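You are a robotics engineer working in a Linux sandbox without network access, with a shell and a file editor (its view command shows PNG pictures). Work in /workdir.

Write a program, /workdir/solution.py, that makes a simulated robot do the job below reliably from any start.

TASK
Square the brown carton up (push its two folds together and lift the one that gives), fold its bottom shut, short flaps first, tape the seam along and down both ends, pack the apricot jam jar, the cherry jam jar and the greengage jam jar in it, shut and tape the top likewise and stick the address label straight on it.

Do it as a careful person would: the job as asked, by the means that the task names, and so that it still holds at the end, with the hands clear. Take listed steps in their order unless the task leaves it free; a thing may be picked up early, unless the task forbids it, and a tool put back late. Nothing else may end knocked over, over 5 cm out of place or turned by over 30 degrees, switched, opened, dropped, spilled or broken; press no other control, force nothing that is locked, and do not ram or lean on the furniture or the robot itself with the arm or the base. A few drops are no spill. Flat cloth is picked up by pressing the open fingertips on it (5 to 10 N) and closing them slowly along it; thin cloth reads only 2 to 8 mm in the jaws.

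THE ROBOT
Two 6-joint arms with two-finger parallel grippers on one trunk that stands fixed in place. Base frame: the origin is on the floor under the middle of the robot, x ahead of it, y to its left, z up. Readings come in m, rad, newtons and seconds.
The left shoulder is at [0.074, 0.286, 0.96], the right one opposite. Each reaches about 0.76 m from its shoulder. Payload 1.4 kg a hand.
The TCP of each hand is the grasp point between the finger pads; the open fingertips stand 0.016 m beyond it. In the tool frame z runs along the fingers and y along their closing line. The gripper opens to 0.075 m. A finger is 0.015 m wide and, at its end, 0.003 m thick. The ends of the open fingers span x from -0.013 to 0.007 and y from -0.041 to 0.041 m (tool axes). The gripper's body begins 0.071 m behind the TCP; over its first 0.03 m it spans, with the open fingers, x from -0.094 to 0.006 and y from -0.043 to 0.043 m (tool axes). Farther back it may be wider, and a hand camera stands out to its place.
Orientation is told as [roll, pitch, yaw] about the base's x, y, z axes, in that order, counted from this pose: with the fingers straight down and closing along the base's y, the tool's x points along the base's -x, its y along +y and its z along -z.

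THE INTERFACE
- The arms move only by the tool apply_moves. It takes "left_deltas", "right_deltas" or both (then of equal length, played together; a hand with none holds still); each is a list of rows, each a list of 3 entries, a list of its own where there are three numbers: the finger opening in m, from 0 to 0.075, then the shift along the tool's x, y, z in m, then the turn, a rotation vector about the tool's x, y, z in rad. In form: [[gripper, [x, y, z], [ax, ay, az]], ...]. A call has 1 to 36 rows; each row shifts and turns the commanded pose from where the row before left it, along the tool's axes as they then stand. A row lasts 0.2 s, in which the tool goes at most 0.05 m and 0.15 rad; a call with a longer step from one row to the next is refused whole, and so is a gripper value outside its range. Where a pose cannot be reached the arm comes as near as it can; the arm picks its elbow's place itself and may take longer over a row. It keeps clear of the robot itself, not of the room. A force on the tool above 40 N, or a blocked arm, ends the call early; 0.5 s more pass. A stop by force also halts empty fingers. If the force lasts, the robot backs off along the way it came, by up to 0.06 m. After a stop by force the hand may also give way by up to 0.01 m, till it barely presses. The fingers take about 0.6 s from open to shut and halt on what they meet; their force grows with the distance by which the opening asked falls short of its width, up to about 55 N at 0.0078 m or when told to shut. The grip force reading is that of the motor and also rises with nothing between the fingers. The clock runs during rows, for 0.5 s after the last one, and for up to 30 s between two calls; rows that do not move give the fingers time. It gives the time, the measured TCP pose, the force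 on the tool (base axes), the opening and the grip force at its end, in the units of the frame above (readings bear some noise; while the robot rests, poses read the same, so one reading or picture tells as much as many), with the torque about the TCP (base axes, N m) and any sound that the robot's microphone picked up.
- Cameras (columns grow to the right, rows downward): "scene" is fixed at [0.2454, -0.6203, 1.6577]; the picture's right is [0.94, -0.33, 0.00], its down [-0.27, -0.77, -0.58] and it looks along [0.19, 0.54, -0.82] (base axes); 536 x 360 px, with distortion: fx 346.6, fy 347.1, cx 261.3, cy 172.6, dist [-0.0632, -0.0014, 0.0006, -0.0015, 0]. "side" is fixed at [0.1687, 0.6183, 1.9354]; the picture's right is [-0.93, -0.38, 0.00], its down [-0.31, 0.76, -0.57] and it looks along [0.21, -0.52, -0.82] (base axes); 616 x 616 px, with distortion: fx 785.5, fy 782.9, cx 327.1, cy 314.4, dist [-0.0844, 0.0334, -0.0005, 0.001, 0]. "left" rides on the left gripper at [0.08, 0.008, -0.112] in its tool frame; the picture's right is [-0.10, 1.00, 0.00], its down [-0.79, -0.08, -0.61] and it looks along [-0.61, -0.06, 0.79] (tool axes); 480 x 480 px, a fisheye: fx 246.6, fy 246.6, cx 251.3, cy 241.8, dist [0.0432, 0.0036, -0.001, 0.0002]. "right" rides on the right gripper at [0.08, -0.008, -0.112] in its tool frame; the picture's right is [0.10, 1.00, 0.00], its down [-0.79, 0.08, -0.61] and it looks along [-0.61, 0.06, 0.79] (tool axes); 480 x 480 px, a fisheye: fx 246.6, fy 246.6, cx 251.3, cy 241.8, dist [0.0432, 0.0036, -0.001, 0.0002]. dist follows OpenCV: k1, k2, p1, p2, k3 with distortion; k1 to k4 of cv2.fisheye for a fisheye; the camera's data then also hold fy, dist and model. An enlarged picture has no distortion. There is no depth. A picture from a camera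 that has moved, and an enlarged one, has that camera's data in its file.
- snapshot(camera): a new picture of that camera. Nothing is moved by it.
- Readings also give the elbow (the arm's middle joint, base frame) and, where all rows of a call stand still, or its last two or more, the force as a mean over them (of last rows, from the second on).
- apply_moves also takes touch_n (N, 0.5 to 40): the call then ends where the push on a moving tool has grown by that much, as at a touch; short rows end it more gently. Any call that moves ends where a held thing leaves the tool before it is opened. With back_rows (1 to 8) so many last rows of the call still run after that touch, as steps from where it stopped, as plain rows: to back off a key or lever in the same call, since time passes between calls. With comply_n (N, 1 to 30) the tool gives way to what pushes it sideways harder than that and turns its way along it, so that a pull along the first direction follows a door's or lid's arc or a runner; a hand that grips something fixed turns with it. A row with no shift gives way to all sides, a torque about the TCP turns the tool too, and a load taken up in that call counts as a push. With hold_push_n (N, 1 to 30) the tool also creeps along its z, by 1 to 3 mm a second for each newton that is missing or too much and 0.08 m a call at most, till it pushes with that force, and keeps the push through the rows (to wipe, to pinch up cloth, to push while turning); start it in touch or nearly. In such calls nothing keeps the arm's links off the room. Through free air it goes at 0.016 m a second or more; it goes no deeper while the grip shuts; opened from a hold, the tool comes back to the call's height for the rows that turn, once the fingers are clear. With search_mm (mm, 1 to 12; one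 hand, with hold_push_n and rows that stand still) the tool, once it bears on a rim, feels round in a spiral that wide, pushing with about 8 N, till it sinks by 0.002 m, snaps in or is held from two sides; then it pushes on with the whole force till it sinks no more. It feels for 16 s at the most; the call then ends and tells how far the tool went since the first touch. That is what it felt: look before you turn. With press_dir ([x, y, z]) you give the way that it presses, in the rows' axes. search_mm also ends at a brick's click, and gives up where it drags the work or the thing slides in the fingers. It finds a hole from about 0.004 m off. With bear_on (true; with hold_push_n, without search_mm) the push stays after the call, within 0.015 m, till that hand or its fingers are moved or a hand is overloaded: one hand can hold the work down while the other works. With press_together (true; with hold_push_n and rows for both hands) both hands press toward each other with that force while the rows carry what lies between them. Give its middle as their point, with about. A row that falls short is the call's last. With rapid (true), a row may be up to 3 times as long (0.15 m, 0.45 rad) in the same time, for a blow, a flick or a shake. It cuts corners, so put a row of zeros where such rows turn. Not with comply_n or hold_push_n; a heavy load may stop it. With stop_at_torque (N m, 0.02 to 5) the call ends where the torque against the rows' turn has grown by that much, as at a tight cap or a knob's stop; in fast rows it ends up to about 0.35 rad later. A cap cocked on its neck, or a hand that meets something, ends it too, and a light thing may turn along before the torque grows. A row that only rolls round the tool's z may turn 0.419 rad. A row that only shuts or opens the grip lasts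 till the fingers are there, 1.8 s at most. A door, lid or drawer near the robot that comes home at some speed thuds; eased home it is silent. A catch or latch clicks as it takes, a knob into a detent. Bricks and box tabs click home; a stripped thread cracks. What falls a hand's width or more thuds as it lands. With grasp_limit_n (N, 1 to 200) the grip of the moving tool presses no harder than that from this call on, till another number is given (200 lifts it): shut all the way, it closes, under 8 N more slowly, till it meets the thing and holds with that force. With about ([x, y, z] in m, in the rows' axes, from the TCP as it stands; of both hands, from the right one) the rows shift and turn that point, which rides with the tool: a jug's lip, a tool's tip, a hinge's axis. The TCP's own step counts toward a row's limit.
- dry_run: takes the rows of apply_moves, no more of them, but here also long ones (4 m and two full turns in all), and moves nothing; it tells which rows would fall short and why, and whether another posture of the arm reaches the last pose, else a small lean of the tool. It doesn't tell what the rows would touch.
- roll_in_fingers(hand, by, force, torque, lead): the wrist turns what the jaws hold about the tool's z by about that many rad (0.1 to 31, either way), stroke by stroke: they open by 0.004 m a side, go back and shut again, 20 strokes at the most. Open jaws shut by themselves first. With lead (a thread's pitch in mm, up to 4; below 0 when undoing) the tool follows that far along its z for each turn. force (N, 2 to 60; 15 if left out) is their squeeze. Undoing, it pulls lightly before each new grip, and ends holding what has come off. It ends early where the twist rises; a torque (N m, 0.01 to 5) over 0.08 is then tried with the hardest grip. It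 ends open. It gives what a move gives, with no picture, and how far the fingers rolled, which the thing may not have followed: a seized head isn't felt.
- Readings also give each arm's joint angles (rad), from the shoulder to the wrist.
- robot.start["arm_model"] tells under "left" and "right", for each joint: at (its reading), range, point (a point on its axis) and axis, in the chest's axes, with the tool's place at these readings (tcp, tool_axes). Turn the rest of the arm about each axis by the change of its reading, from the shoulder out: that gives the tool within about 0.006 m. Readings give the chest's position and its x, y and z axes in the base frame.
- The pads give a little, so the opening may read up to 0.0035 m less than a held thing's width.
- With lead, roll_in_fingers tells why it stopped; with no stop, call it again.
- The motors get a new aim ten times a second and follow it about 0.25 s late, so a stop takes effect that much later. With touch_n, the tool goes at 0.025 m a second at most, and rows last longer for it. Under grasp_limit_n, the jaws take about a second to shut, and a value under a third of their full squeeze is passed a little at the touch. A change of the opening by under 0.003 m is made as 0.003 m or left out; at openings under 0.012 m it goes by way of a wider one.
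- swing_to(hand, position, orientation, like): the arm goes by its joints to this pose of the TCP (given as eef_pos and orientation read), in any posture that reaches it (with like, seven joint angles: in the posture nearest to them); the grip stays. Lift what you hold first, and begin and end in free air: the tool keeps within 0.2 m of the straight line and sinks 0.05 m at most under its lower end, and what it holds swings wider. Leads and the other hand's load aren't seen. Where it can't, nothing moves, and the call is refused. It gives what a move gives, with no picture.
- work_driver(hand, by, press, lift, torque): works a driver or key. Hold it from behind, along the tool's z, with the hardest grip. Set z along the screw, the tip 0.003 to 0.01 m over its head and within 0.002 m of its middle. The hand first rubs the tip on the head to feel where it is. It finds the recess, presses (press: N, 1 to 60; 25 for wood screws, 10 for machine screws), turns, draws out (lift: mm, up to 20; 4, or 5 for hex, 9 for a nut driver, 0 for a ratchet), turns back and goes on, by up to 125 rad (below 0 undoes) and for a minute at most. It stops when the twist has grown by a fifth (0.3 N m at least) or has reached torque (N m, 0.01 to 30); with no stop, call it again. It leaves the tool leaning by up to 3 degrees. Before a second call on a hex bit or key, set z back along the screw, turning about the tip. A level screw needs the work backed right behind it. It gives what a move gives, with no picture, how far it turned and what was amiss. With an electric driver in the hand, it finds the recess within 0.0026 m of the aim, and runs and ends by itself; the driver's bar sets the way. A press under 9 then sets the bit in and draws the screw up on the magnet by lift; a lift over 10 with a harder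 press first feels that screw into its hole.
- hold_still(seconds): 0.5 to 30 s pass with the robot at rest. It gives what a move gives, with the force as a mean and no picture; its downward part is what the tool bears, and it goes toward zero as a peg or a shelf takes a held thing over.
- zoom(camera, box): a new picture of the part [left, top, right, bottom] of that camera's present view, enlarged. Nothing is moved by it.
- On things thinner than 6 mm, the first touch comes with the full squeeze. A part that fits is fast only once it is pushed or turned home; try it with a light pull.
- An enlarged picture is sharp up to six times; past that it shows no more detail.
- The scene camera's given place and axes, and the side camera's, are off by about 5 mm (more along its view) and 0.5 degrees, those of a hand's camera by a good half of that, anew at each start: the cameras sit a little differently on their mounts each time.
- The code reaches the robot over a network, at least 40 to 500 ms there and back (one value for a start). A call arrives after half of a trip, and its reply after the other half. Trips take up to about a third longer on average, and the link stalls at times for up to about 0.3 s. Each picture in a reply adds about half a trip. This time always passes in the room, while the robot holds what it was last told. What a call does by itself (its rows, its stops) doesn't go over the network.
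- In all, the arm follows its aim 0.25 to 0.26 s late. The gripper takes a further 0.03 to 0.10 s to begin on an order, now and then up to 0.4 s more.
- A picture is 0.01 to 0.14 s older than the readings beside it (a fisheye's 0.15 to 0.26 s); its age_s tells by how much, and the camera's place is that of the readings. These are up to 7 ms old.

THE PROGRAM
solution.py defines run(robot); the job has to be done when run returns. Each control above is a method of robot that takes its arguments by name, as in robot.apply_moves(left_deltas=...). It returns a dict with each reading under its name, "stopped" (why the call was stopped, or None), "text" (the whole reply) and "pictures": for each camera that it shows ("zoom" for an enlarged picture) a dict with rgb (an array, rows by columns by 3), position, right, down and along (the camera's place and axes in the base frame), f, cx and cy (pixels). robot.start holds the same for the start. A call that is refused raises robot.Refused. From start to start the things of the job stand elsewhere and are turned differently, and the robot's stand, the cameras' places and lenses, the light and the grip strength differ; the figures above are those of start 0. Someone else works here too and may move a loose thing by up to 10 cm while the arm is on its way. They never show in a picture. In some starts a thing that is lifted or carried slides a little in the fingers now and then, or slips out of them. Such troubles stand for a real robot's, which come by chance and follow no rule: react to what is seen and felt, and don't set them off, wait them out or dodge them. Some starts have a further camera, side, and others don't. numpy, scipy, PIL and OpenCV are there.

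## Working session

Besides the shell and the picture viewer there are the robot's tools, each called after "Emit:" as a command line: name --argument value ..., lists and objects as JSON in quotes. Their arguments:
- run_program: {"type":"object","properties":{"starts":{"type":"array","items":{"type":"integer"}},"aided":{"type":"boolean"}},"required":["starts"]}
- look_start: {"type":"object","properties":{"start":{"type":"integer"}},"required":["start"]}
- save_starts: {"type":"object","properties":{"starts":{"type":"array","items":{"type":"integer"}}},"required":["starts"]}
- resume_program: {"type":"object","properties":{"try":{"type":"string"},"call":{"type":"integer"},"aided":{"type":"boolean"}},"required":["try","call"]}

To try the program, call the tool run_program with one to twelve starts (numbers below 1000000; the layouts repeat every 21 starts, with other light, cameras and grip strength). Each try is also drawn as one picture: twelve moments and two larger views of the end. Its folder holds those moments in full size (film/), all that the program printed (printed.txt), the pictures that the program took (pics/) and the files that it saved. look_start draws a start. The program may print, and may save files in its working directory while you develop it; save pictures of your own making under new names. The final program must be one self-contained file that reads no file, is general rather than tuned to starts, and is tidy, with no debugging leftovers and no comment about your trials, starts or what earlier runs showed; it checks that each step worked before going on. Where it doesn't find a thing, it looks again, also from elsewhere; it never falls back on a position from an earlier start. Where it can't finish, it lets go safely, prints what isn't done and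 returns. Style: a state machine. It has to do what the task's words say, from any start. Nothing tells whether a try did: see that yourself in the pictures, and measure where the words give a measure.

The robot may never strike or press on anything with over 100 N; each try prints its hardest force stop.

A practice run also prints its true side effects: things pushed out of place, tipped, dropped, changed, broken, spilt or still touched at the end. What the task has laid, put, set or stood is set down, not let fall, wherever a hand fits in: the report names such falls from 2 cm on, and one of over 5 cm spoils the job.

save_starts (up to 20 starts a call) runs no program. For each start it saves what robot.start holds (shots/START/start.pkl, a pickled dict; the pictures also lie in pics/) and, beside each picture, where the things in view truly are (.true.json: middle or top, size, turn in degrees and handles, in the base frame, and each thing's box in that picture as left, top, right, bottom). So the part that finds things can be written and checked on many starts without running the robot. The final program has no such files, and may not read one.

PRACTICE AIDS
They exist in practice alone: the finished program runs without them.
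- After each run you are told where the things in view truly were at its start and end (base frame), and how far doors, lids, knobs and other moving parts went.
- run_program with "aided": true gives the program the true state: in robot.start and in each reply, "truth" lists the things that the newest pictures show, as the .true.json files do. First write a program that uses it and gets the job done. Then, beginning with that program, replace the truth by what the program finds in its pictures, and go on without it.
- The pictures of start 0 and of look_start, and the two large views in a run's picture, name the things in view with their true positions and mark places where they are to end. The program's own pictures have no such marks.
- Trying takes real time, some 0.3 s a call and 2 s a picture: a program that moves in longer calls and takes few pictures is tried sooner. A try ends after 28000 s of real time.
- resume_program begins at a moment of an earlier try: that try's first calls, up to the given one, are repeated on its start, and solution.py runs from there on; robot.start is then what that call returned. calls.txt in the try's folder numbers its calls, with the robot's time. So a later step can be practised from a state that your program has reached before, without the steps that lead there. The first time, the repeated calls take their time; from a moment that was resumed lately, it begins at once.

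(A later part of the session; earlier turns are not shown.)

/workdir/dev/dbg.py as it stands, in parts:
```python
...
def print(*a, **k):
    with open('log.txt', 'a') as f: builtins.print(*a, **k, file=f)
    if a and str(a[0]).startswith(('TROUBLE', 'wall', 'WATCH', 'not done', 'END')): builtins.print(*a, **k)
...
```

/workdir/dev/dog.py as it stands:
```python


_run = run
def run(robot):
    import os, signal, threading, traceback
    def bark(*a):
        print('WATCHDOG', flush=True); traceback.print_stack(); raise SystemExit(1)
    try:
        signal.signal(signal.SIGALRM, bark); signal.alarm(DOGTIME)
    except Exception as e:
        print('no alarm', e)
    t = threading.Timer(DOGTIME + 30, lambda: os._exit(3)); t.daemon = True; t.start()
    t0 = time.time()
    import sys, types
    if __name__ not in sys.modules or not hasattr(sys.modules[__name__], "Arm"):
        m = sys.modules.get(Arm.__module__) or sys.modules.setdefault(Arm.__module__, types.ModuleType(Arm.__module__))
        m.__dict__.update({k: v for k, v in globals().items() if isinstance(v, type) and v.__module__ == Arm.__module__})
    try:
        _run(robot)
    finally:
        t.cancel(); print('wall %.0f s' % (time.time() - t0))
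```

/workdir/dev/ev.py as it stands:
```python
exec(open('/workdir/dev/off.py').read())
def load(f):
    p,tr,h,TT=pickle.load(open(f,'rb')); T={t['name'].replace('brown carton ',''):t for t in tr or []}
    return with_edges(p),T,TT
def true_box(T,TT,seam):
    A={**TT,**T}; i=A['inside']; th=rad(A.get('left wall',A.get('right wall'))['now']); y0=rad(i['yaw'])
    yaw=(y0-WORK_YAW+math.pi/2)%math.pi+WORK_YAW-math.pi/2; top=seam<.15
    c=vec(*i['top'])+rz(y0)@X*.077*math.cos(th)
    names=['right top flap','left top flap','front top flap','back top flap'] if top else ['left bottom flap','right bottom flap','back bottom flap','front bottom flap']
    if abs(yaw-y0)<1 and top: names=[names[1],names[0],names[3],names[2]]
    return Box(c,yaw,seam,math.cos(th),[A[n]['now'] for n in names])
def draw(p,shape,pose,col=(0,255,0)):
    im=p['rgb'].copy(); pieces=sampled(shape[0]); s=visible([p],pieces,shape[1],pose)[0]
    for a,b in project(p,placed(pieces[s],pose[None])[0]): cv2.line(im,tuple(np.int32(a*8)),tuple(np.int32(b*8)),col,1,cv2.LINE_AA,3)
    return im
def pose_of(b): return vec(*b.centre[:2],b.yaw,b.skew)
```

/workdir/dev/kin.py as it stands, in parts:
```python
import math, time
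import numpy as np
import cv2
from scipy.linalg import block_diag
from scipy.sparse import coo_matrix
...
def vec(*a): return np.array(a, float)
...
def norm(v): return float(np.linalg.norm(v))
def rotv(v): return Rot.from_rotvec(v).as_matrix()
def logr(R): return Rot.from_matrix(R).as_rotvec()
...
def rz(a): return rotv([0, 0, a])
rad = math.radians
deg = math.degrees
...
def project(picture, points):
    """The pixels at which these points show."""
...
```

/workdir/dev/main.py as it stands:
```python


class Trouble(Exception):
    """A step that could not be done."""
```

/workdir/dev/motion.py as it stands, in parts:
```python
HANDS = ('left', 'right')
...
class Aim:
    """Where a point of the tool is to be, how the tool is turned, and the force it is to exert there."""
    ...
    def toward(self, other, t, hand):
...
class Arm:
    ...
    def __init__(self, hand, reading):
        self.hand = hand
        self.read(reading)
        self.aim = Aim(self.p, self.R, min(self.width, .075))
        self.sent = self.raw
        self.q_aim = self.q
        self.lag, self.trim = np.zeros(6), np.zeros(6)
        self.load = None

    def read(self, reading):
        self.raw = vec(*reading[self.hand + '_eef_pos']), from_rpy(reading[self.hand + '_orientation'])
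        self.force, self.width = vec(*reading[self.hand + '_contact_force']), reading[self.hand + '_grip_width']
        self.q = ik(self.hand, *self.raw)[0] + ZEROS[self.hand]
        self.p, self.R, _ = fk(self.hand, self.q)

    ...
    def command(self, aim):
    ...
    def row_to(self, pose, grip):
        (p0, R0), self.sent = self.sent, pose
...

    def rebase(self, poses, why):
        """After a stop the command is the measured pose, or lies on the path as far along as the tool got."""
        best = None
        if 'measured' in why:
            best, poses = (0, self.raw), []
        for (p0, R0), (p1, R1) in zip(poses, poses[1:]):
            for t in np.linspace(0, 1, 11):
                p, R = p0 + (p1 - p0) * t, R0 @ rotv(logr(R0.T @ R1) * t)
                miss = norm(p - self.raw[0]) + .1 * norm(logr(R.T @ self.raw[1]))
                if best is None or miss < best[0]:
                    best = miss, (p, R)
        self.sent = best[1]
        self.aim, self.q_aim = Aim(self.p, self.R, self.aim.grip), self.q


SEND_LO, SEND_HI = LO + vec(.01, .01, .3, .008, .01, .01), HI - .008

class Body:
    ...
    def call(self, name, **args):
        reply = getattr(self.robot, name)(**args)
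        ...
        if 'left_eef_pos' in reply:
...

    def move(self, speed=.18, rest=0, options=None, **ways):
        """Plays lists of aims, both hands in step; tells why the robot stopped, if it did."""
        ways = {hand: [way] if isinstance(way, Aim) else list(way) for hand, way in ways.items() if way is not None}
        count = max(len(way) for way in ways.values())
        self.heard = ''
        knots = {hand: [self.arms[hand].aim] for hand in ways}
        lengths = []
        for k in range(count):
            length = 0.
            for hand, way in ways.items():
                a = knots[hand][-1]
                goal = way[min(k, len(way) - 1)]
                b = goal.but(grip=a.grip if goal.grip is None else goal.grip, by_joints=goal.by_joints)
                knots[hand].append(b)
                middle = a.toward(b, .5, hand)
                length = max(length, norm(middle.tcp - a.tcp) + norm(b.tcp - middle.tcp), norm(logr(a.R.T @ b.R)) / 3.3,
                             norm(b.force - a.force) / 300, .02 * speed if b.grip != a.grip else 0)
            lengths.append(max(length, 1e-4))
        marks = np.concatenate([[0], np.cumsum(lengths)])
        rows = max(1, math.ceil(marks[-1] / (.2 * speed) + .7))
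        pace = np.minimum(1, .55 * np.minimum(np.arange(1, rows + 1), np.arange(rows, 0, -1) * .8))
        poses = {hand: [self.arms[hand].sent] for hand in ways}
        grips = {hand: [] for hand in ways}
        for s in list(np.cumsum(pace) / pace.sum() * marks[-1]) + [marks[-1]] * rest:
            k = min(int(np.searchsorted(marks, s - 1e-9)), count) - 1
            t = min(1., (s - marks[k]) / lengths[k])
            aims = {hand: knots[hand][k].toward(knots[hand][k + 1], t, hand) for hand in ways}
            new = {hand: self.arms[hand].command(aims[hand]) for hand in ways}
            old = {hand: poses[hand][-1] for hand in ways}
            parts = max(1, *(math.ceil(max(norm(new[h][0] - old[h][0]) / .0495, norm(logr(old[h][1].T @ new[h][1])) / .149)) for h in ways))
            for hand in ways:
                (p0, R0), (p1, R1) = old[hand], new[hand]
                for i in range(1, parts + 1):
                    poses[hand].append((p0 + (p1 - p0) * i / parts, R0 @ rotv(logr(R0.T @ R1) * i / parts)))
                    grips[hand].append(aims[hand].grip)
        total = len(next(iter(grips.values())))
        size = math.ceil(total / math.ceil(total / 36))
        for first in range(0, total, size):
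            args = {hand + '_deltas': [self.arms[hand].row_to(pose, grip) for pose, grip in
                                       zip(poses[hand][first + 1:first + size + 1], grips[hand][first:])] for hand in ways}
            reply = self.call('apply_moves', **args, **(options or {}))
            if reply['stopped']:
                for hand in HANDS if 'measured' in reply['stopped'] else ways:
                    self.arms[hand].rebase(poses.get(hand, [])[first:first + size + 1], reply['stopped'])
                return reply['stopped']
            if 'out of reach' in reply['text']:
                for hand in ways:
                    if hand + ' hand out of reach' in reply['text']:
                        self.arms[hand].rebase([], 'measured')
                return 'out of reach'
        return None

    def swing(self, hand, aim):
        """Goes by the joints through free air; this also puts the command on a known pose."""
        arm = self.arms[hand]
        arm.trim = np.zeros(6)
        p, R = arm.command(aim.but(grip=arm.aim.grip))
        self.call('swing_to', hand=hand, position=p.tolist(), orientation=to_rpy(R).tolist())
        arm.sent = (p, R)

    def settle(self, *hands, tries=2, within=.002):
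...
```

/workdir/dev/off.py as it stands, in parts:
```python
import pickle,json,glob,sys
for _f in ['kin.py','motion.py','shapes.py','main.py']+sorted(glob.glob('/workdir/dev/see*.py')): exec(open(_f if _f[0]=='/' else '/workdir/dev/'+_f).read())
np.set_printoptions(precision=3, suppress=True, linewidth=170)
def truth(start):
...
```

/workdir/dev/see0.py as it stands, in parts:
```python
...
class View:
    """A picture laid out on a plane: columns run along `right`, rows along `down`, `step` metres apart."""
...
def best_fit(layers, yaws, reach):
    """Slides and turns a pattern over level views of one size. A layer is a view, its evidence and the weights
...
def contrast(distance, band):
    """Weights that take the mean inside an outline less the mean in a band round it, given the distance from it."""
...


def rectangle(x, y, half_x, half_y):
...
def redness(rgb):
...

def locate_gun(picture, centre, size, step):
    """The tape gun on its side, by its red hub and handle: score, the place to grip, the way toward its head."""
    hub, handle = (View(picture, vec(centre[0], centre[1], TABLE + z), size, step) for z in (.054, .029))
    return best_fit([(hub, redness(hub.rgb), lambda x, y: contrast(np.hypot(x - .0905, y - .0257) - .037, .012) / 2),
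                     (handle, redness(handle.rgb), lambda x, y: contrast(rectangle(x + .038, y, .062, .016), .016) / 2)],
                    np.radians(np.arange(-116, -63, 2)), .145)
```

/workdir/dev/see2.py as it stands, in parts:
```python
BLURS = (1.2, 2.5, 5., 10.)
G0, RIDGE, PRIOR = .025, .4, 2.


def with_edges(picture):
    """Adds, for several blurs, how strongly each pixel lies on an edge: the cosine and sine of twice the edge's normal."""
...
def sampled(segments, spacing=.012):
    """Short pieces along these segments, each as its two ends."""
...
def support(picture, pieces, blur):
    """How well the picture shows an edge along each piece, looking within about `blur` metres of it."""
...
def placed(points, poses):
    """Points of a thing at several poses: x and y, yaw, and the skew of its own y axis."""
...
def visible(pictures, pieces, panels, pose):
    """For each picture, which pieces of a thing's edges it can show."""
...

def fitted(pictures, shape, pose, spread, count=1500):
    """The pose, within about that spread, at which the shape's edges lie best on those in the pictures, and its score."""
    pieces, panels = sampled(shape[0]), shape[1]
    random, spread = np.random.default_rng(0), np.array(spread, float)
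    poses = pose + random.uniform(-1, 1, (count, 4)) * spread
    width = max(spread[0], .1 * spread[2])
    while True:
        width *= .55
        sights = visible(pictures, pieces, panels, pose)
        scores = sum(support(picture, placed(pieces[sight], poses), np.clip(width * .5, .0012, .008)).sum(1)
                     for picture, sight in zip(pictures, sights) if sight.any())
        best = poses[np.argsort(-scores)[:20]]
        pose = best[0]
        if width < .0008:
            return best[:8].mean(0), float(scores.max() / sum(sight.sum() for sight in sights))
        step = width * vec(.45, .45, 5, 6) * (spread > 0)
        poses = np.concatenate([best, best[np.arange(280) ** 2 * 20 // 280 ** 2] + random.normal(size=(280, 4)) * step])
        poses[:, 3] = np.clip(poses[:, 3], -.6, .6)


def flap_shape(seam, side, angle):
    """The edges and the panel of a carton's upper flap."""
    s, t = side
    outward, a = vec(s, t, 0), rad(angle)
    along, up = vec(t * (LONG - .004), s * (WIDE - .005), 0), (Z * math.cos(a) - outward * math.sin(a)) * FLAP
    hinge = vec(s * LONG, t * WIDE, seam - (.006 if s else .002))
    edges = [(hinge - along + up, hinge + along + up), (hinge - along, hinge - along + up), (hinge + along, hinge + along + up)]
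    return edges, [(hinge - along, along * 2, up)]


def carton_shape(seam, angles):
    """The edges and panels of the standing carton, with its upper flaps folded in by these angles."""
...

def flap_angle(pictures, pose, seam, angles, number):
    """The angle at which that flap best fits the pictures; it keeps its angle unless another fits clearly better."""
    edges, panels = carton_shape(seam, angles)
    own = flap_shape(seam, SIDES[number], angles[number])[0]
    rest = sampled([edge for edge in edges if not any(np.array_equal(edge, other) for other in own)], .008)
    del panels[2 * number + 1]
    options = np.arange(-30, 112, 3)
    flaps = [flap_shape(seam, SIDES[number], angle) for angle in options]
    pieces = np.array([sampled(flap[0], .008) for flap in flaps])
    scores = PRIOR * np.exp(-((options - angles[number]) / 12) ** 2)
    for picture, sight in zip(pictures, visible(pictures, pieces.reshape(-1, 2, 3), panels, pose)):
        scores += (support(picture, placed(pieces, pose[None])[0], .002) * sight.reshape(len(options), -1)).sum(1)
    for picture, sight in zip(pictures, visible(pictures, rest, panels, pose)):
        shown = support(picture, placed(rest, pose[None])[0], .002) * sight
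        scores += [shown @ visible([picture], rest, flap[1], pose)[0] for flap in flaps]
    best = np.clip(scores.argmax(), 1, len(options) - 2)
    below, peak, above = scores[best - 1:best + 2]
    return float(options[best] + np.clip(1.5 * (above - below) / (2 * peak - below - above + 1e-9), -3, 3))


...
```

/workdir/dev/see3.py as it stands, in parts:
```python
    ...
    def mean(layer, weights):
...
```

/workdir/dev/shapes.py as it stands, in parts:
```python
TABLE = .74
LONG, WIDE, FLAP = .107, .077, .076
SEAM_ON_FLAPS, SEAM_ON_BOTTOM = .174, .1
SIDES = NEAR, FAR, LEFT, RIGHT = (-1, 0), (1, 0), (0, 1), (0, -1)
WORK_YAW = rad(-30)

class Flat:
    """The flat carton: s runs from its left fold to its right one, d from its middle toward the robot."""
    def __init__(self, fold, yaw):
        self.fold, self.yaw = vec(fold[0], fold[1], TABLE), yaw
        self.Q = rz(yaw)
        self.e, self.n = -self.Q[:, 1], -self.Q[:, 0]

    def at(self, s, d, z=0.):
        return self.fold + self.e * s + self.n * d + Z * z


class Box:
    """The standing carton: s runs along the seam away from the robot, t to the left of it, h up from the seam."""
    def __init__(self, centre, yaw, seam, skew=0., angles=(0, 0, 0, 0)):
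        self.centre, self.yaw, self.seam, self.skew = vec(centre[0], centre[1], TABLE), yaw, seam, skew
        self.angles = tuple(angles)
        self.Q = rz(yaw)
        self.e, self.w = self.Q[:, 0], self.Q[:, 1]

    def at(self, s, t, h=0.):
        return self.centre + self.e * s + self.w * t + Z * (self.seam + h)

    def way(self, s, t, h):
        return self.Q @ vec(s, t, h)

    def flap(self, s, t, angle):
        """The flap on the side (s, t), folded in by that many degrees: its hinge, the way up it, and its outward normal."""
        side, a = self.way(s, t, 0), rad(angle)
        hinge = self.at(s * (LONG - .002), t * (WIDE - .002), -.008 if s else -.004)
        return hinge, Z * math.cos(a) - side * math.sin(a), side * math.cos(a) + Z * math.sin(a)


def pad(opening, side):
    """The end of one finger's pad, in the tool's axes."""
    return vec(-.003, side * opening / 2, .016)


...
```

```bash
cd /workdir/dev; mkdir -p old; cp job?.py dbg.py see*.py motion.py shapes.py old/; python3 - <<'E'
s=open('shapes.py').read()
s=s.replace("""        self.e, self.w = self.Q[:, 0], self.Q[:, 1]

""","""        self.e, self.w = self.Q[:, 0], self.Q[:, 1]
        self.across = self.e * skew + self.w * math.sqrt(1 - skew * skew)
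        self.pose = vec(centre[0], centre[1], yaw, skew)

    def but(self, **changes):
        return Box(**{**dict(centre=self.centre, yaw=self.yaw, seam=self.seam, skew=self.skew, angles=self.angles), **changes})

""")
i,j=s.index("    def flap(self"),s.index("def pad(")
s=s[:i]+'''    def flap(self, side, angle):
        """The flap on that side, folded in by that many degrees: its hinge, the way up it, and its outward normal."""
        (s, t), a = side, rad(angle)
        outward = np.cross(self.across, Z) * s + self.w * t
        hinge = self.at(s * LONG, 0, -.006 if s else -.002) + self.across * t * WIDE
        return hinge, Z * math.cos(a) - outward * math.sin(a), outward * math.cos(a) + Z * math.sin(a)


'''+s[j:]
s=s.replace("""    def __init__(self, fold, yaw):
        self.fold, self.yaw = vec(fold[0], fold[1], TABLE), yaw
        self.Q = rz(yaw)
        self.e, self.n = -self.Q[:, 1], -self.Q[:, 0]

    def at(self, s, d, z=0.):
        return self.fold + self.e * s + self.n * d + Z * z
""","""    def __init__(self, centre, yaw):
        self.centre, self.yaw = vec(centre[0], centre[1], TABLE), yaw
        self.Q = rz(yaw)
        self.e, self.n = -self.Q[:, 1], -self.Q[:, 0]

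    def at(self, s, d, z=0.):
        return self.centre + self.e * (s - .18) + self.n * d + Z * z
""")
s=s.replace("WORK_YAW = rad(-30)","UPRIGHT, SHUT = (0, 0, 0, 0), (90, 90, 90, 90)\nWORK_YAW = rad(-30)").replace("angles=(0, 0, 0, 0)","angles=UPRIGHT")
open('shapes.py','w').write(s)

s=open('see2.py').read()
s=s.replace("G0, RIDGE, PRIOR = .025, .4, 2.\n","").replace("G0 ** 2",".025 ** 2").replace(" * RIDGE"," * .6")
i,j=s.index("def fitted"),s.index("def flap_shape")
s=s[:i]+'''def fitted(pictures, shape, pose, spread):
    """The pose, within about that spread, at which the shape's edges lie best on those in the pictures, and its score."""
    random, spread = np.random.default_rng(0), np.array(spread, float)
    count = np.prod(1 + spread / [.0065, .0065, .06, .15])
    poses = pose + random.uniform(-1, 1, (300 + int(count * 2), 4)) * spread
    width = min(max(spread[0], .1 * spread[2]), .035)
    while True:
        width *= .55
        pieces = sampled(shape[0], .025 if width > .015 else .012)
        sights = visible(pictures, pieces, shape[1], pose)
        scores = sum(support(picture, placed(pieces[sight], poses), np.clip(width * .5, .0012, .008)).sum(1)
                     for picture, sight in zip(pictures, sights) if sight.any()) + np.zeros(len(poses))
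        best = poses[np.argsort(-scores)[:20]]
        pose = best[0]
        if width < .0008:
            shown = sum((sight & in_picture(picture, placed(pieces.mean(1), pose[None])[0])).sum() for picture, sight in zip(pictures, sights))
            return best[:8].mean(0), float(scores.max() / (shown + 25))
        step = width * vec(.45, .45, 5, 6) * (spread > 0)
        poses = np.concatenate([best, best[np.arange(280) ** 2 * 20 // 280 ** 2] + random.normal(size=(280, 4)) * step])
        poses[:, 3] = np.clip(poses[:, 3], -.6, .6)


def in_picture(picture, points):
    columns, rows = np.moveaxis(project(picture, points), -1, 0)
    clear = np.pad(picture['clear'], 1)
    return clear[np.clip(rows + 1.5, 0, clear.shape[0] - 1).astype(int), np.clip(columns + 1.5, 0, clear.shape[1] - 1).astype(int)] > 0


'''+s[j:]
i=s.index("def flap_angle")
s=s[:i]+'''def flap_angle(pictures, pose, seam, angles, number, play):
    """The angle, within that play, at which a flap best fits the pictures; it keeps its angle unless another fits clearly better."""
    edges, panels = carton_shape(seam, angles)
    own = flap_shape(seam, SIDES[number], angles[number])[0]
    rest = sampled([edge for edge in edges if not any(np.array_equal(edge, other) for other in own)], .008)
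    del panels[2 * number + 1]
    options = np.arange(angles[number] - play, min(angles[number] + play, 108) + 1, 3)
    flaps = [flap_shape(seam, SIDES[number], angle) for angle in options]
    pieces = np.array([sampled(flap[0], .008) for flap in flaps])
    scores = 2.5 * np.exp(-((options - angles[number]) / 14) ** 2)
    for picture, sight in zip(pictures, visible(pictures, pieces.reshape(-1, 2, 3), panels, pose)):
        scores += (support(picture, placed(pieces, pose[None])[0], .002) * sight.reshape(len(options), -1)).sum(1)
    for picture, sight in zip(pictures, visible(pictures, rest, panels, pose)):
        shown = support(picture, placed(rest, pose[None])[0], .002) * sight
        scores += [shown @ visible([picture], rest, flap[1], pose)[0] for flap in flaps]
    best = np.clip(scores.argmax(), 1, len(options) - 2)
    below, peak, above = scores[best - 1:best + 2]
    return float(options[best] + np.clip(1.5 * (above - below) / (abs(2 * peak - below - above) + 1e-9), -3, 3))


def locate_box(pictures, guess, reach, skew, plays):
    """The standing carton near the guess, with its flaps' angles within their plays, and how well it fits."""
    pose, angles = guess.pose, list(guess.angles)
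    pose, score = fitted(pictures, carton_shape(guess.seam, angles), pose, (reach, reach, min(reach * 8, .6), skew))
    if any(plays):
        for number in 2, 3, 0, 1:
            if plays[number]:
                angles[number] = flap_angle(pictures, pose, guess.seam, angles, number, plays[number])
        pose, score = fitted(pictures, carton_shape(guess.seam, angles), pose, (.006, .006, .05, min(skew, .06)))
    return score, Box(pose[:2], pose[2], guess.seam, pose[3], angles)


def locate_tipped(pictures, guess, reach):
    """The carton that stands on its far end, with its open top toward the robot, and how well it fits."""
    edges, panels = carton_shape(SEAM_ON_BOTTOM, UPRIGHT)
    turn, shift = np.array([[0, 0, -1.], [0, 1, 0], [-1, 0, 0]]), vec(.086, 0, LONG + .002)
    shape = np.array(edges) @ turn + shift, [(corner @ turn + shift, a @ turn, b @ turn) for corner, a, b in panels]
    pose, score = fitted(pictures, shape, vec(*guess.centre[:2], guess.yaw, 0), (reach, reach, min(reach * 8, .6), 0))
    return score, Box(pose[:2], pose[2], 2 * LONG)


def locate_flat(pictures, guess, reach):
    """The flat carton near the guess, and how well it fits."""
    corners = [vec(-.124, -.18, 0), vec(.124, -.18, 0), vec(.124, .18, 0), vec(-.124, .18, 0)]
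    edges = [(corners[k - 1] + Z * z, corners[k] + Z * z) for k in range(4) for z in (.001, .01)]
    edges += [(vec(x * .05, .03, .011), vec(x * .122, .03, .011)) for x in (-1, 1)] * 3
    panels = [(corners[0] + Z * .01, X * .248, Y * .36)]
    pose, score = fitted(pictures, (edges, panels), vec(*guess.centre[:2], guess.yaw, 0), (reach, reach, min(reach * 4, .5), 0))
    return score, Flat(pose[:2], pose[2])
'''
open('see2.py','w').write(s)

s=open('see0.py').read()
i=s.index("def locate_gun")
s=s[:i]+'''def locate_gun(pictures, centre, size, step):
    """The tape gun on its side, by its red hub and handle: score, the place to grip, the way toward its head."""
    layers = []
    for picture in pictures:
        hub, handle = (View(picture, vec(centre[0], centre[1], TABLE + z), (size, size), step) for z in (.054, .029))
        layers += [(hub, redness(hub.rgb), lambda x, y: contrast(np.hypot(x - .0905, y - .0257) - .037, .012) / 2 / len(pictures)),
                   (handle, redness(handle.rgb), lambda x, y: contrast(rectangle(x + .038, y, .062, .016), .016) / 2 / len(pictures))]
    return best_fit(layers, np.radians(np.arange(-126, -53, step * 1500)), .145)
'''
open('see0.py','w').write(s)
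s=open('ev.py').read().replace("def pose_of(b): return vec(*b.centre[:2],b.yaw,b.skew)","def pose_of(b): return b.pose"); open('ev.py','w').write(s)
E
cat > /tmp/t1.py <<'E'
exec(open('/workdir/dev/ev.py').read())
rng=np.random.default_rng(1)
for s in (1,3,5,8,12,17,19):
    L=sorted(glob.glob(f'/workdir/runs/092_start{s}/q*fold_short_*.pkl'))
    for k in range(0,len(L),4):
        P=[load(f) for f in L[k:k+2]]; T={**P[0][1],**P[1][1]}; seam=.174 if k==0 else .1
        tb=true_box(T,P[1][2],seam); Q=[p[0] for p in P]; out=[]
        for off,reach in (.02,.035),(.08,.035),(.08,.12):
            a=rng.uniform(0,6.3); g=Box(tb.centre+off*vec(math.cos(a),math.sin(a),0),tb.yaw+rng.uniform(-.2,.2),seam,.15)
            t0=time.time(); sc,b=locate_box(Q,g,reach,.25,(21,)*4)
            out.append('%s y%.1f k%.1f %s sc %.2f t%.1f'%(np.round((b.centre-tb.centre)[:2]*1e3),deg(b.yaw-tb.yaw),deg(b.skew-tb.skew),np.round(np.array(b.angles)-tb.angles) if off<.05 else '',sc,time.time()-t0))
        print(s,*out,sep=' | ')
for s in (0,1,3,5,8,12,17,19):
    P,TT=pickle.load(open(f'/tmp/cal_{s}.pkl','rb')); i=truth(s)['inside']; yaw=rad(i['yaw']+90); c=vec(*i['top'])+rz(yaw)@vec(.042,.105-.18,0); out=[]
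    def rep(sc,f): out.append('%.2f %s %.1f t%.1f'%(sc,np.round((f.centre-c)[:2]*1e3),deg(f.yaw-yaw),time.time()-t0))
    Q=[with_edges(p) for p in P if p['camera'] not in HANDS]+[with_edges(p) for p in P[2:6]]
    t0=time.time(); rep(*locate_flat(Q,Flat((.48,.03),rad(8)),.14))
    L=[load(f)[0] for f in sorted(glob.glob(f'/workdir/runs/092_start{s}/q*pry_*.pkl'))[:3]]
    for Q in L[:1],L[1:],L[2:]:
        t0=time.time(); rep(*locate_flat(Q,Flat(c+.01,yaw+.03),.025))
    t0=time.time(); rep(*locate_flat(L[1:],Flat(c+vec(.05,-.05,0),yaw+.03),.025))
    t0=time.time(); rep(*locate_flat(L[1:],Flat(c+vec(.05,-.05,0),yaw+.03),.12))
    t0=time.time(); r=locate_gun([p for p in P if p['camera']!='left'][:4],vec(.64,-.24),.5,.003)
    print(s,*out,'gun %.2f'%r[0],r[1][:2],round(deg(r[2])),'%.1f'%(time.time()-t0),sep=' | ')
E
OMP_NUM_THREADS=1 timeout 500 python3 /tmp/t1.py
```

```text
1 | [ 9. -1.] y0.7 k-1.1 [-2.  4.  4.  0.] sc 0.37 t0.5 | [62. 86.] y21.7 k3.0  sc 0.13 t0.5 | [ 9. -1.] y0.7 k-1.0  sc 0.37 t2.6
3 | [ 3. -6.] y0.2 k-1.2 [-1.  2. -3.  1.] sc 0.35 t0.6 | [-22. -30.] y-2.4 k-4.0  sc 0.18 t0.6 | [ 3. -5.] y0.1 k-1.2  sc 0.35 t2.1
3 | [10. -3.] y-0.7 k1.1 [-2.  5. -1.  0.] sc 0.38 t0.4 | [13. 21.] y-12.6 k25.5  sc 0.14 t0.4 | [ 9. -2.] y-1.4 k2.4  sc 0.38 t2.1
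5 | [ 6. -1.] y2.8 k2.2 [-2.  0.  0.  1.] sc 0.30 t0.5 | [ -6. -34.] y-4.9 k13.0  sc 0.16 t0.5 | [7. 1.] y4.1 k2.7  sc 0.31 t2.3
8 | [ 8. -1.] y1.1 k-1.3 [-1. -4. -1. -1.] sc 0.32 t0.4 | [-33. -38.] y7.0 k5.6  sc 0.10 t0.5 | [ 9. -1.] y1.0 k-1.0  sc 0.32 t2.1
12 | [11.  1.] y-1.5 k3.1 [-7.  1.  3. -0.] sc 0.22 t0.5 | [-51. -15.] y20.5 k-22.0  sc 0.10 t0.5 | [17. -2.] y-2.7 k-3.3  sc 0.20 t2.5
17 | [-3. -2.] y0.3 k1.6 [-2.  0.  0.  0.] sc 0.28 t0.5 | [-59.  41.] y18.9 k-29.8  sc 0.26 t0.6 | [-4. -2.] y0.2 k1.5  sc 0.28 t2.5
19 | [2. 2.] y0.6 k0.7 [-1.  1. -1. -0.] sc 0.39 t0.5 | [ 77. -29.] y-13.1 k2.6  sc 0.10 t0.4 | [2. 2.] y0.6 k0.2  sc 0.38 t2.5
0 | 0.38 [7. 2.] 1.7 t1.7 | 0.38 [15. 11.] -0.0 t0.1 | 0.48 [5. 4.] 0.7 t0.1 | 0.37 [4. 2.] -2.3 t0.1 | 0.20 [ 88. -25.] -1.8 t0.1 | 0.48 [5. 4.] 0.7 t0.4 | gun 0.71 | [ 0.661 -0.282] | -90 | 0.3
1 | 0.32 [5. 2.] 1.5 t1.9 | 0.33 [12.  2.] -0.7 t0.1 | 0.39 [12. -0.] 0.0 t0.1 | 0.41 [12.  0.] 0.2 t0.1 | 0.19 [ 18. -46.] 9.9 t0.1 | 0.40 [12.  0.] -0.0 t0.4 | gun 0.66 | [ 0.661 -0.189] | -90 | 0.3
3 | 0.34 [ 4. -1.] 1.1 t1.9 | 0.40 [ 5. -1.] 0.5 t0.1 | 0.38 [6. 1.] -2.0 t0.1 | 0.39 [2. 3.] -0.8 t0.1 | 0.18 [  5. -40.] -2.5 t0.1 | 0.39 [6. 1.] -1.8 t0.4 | gun 0.71 | [ 0.604 -0.237] | -90 | 0.3
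5 | 0.31 [-1. -4.] 1.8 t2.0 | 0.34 [9. 5.] 0.1 t0.1 | 0.34 [0. 4.] 0.3 t0.2 | 0.31 [22.  7.] 0.3 t0.1 | 0.16 [  3. -36.] 3.9 t0.2 | 0.34 [0. 4.] 0.4 t0.5 | gun 0.74 | [ 0.658 -0.141] | -90 | 0.3
8 | 0.33 [5. 2.] 1.2 t1.8 | 0.46 [11.  3.] -0.2 t0.1 | 0.38 [10.  2.] -0.6 t0.1 | 0.39 [10.  1.] -0.7 t0.1 | 0.21 [ 26. -55.] 13.5 t0.1 | 0.39 [9. 2.] -0.5 t0.4 | gun 0.43 | [ 0.61  -0.138] | -94 | 0.3
12 | 0.30 [ 5. -3.] 0.6 t1.8 | 0.34 [11. 12.] -0.6 t0.1 | 0.31 [9. 1.] -2.7 t0.1 | 0.43 [7. 3.] -2.0 t0.1 | 0.12 [ 59. -81.] 8.2 t0.1 | 0.16 [162.  -8.] -0.5 t0.4 | gun 0.52 | [ 0.658 -0.24 ] | -90 | 0.3
17 | 0.36 [-9. -3.] 0.6 t1.8 | 0.43 [-3.  5.] -0.7 t0.1 | 0.35 [-8.  2.] -0.2 t0.1 | 0.37 [-0. -1.] -4.0 t0.1 | 0.17 [ 52. -68.] -8.7 t0.1 | 0.35 [-8.  3.] -0.8 t0.5 | gun 0.61 | [ 0.592 -0.192] | -90 | 0.3
19 | 0.39 [-3.  3.] 0.4 t1.9 | 0.51 [1. 2.] -1.0 t0.1 | 0.53 [ 1. -1.] -1.8 t0.2 | 0.46 [ 1. -0.] -1.9 t0.1 | 0.23 [ 78. -32.] -4.7 t0.2 | 0.53 [ 1. -1.] -1.9 t0.4 | gun 0.50 | [ 0.601 -0.288] | -90 | 0.3
```

```bash
cd /workdir/dev; python3 - <<'E'
s=open('motion.py').read()
i,j=s.index("    def move(self"),s.index("    def swing(self")
s=s[:i]+'''    def move(self, speed=.18, rest=0, options=None, **ways):
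        """Plays lists of aims, both hands in step; tells why the robot stopped, if it did.
        A stop for something that left the fingers is passed over: the steps check their grips themselves."""
        ways = {hand: [way] if isinstance(way, Aim) else list(way) for hand, way in ways.items() if way is not None}
        self.heard = ''
        for _ in range(3):
            standing = {hand: [arm.aim] for hand, arm in self.arms.items()}
            stopped, reached = self.play(ways, speed, rest, options or {})
            if 'left the tool' not in (stopped or ''):
                break
            ways = {**standing, **{hand: way[min(reached, len(way) - 1):] for hand, way in ways.items()}}
        return stopped

    def knots(self, ways, speed):
        """Each hand's aims from the present one on, and how far along the path each lies."""
        knots, marks = {hand: [self.arms[hand].aim] for hand in ways}, [0.]
        for k in range(max(len(way) for way in ways.values())):
            length = 1e-4
            for hand, way in ways.items():
                a, goal = knots[hand][-1], way[min(k, len(way) - 1)]
                b = goal.but(grip=a.grip if goal.grip is None else goal.grip, by_joints=goal.by_joints)
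                knots[hand].append(b)
                middle = a.toward(b, .5, hand)
                length = max(length, norm(middle.tcp - a.tcp) + norm(b.tcp - middle.tcp), norm(logr(a.R.T @ b.R)) / 3.3,
                             norm(b.force - a.force) / 300, .02 * speed if b.grip != a.grip else 0)
            marks.append(marks[-1] + length)
        return knots, marks

    def play(self, ways, speed, rest, options):
        """Turns the aims into rows and sends them; gives the reason of a stop and the number of the aim at hand."""
        knots, marks = self.knots(ways, speed)
        count = max(1, math.ceil(marks[-1] / (.2 * speed) + .7))
        pace = np.minimum(1, .55 * np.minimum(np.arange(1, count + 1), np.arange(count, 0, -1) * .8))
        poses, grips, numbers = {hand: [self.arms[hand].sent] for hand in ways}, {hand: [] for hand in ways}, []
        for s in list(np.cumsum(pace) / pace.sum() * marks[-1]) + [marks[-1]] * rest:
            k = min(int(np.searchsorted(marks, s - 1e-9)), len(marks) - 1) - 1
            t = min(1., (s - marks[k]) / (marks[k + 1] - marks[k]))
            aims = {hand: knots[hand][k].toward(knots[hand][k + 1], t, hand) for hand in ways}
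            ends = {hand: (poses[hand][-1], self.arms[hand].command(aims[hand])) for hand in ways}
            parts = max(1, *(math.ceil(max(norm(p1 - p0) / .0495, norm(logr(R0.T @ R1)) / .149)) for (p0, R0), (p1, R1) in ends.values()))
            numbers += [k] * parts
            for hand, ((p0, R0), (p1, R1)) in ends.items():
                poses[hand] += [(p0 + (p1 - p0) * i / parts, R0 @ rotv(logr(R0.T @ R1) * i / parts)) for i in range(1, parts + 1)]
                grips[hand] += [aims[hand].grip] * parts
        size = math.ceil(len(numbers) / math.ceil(len(numbers) / 36))
        for first in range(0, len(numbers), size):
            rows = {hand + '_deltas': [self.arms[hand].row_to(pose, grip) for pose, grip in
                                       zip(poses[hand][first + 1:first + size + 1], grips[hand][first:])] for hand in ways}
            reply = self.call('apply_moves', **rows, **options)
            if reply['stopped']:
                for arm in self.arms.values():
                    arm.rebase()
                row = re.search(r'row (\\d+)', reply['stopped'])
                return reply['stopped'], numbers[first + (int(row[1]) - 1 if row else 0)]
            for hand, told in re.findall(r'(left|right) hand out of reach(.*)', reply['text']):
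                arm, short = self.arms[hand], re.search(rf'row {len(rows[hand + "_deltas"])}: [^;]*; short by ([\\d.]+) m', told)
                if short and float(short[1]) > .015:
                    arm.rebase()
                    arm.astray = True
                    return 'out of reach', numbers[first]
                arm.astray = arm.astray or bool(short)
        return None, len(marks)

'''+s[j:]
i,j=s.index("    def rebase(self"),s.index("SEND_LO, SEND_HI =")
s=s[:i]+'''    def rebase(self):
        """After a stop the command is the measured pose."""
        self.sent = self.raw
        self.aim, self.q_aim = Aim(self.p, self.R, self.aim.grip), self.q


'''+s[j:]
s=s.replace("        self.load = None\n","        self.load, self.astray = None, False\n")
s=s.replace("        arm.sent = (p, R)\n","        arm.sent, arm.astray = (p, R), False\n")
open('motion.py','w').write(s)
s=open('kin.py').read().replace("import math, time\n","import math\nimport re\nfrom collections import namedtuple\n"); open('kin.py','w').write(s)
s=open('dog.py').read().replace("import os, signal,","import os, time, signal,"); open('dog.py','w').write(s)
s=open('off.py').read().replace("import pickle,json","import time,pickle,json"); open('off.py','w').write(s)
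s=open('shapes.py').read().replace("WORK_YAW = rad(-30)\n","WORK_YAW = rad(-30)\nPose = namedtuple('Pose', 'centre yaw')\n"); open('shapes.py','w').write(s)
E
grep -h "commanded pose" ../runs/0[4-9]*/printed.txt ../runs/09*/log.txt | sed 's/.*stopped in row [0-9]* ([a-z]* hand): //' | sed 's/[0-9.]*//g' | cut -c1-200 | sort | uniq -c | sort -rn | head; grep -h "out of reach" ../runs/0*/printed.txt | cut -c1-330 | tail -8
```

```text
     10 the force on the tool passed its limit at  N (the readings are from after the stop); the commanded pose is now the measured one []
      9 the held thing left the tool; the commanded pose is now the measured one []
      3 the arm was blocked (arm near the other arm); the commanded pose is now the measured one []
      2 the arm was blocked (hand on something outside); the commanded pose is now the measured one []
      1 the arm was blocked; the commanded pose is now the measured one []
      1 the arm was blocked (hand on the robot's body); the commanded pose is now the measured one ['the right wrist leant on something, up to  N']
[149] None ["left hand out of reach, approached as far as the arm can: row 1 (row 1: the arm would meet the robot's body; short by 0.024 m and 0.122 rad)"]
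[151] None ["left hand out of reach, approached as far as the arm can: row 1 (row 1: the arm would meet the robot's body; short by 0.023 m and 0.14 rad)"]
[153] None ["left hand out of reach, approached as far as the arm can: row 1 (row 1: the arm would meet the robot's body; short by 0.022 m and 0.122 rad)"]
[155] None ["left hand out of reach, approached as far as the arm can: row 1 (row 1: the arm would meet the robot's body; short by 0.022 m and 0.122 rad)"]
[157] None ["left hand out of reach, approached as far as the arm can: row 1 (row 1: the arm would meet the robot's body; short by 0.023 m and 0.122 rad)"]
[159] None ["left hand out of reach, approached as far as the arm can: row 1 (row 1: the arm would meet the robot's body; short by 0.025 m and 0.122 rad)"]
[160] None ["left hand out of reach, approached as far as the arm can: row 1 (row 1: the arm would meet the robot's body; short by 0.026 m and 0.105 rad)"]
[161] None ["left hand out of reach, approached as far as the arm can: row 1 (row 1: the arm would meet the robot's body; short by 0.011 m and 0.105 rad)"]
```

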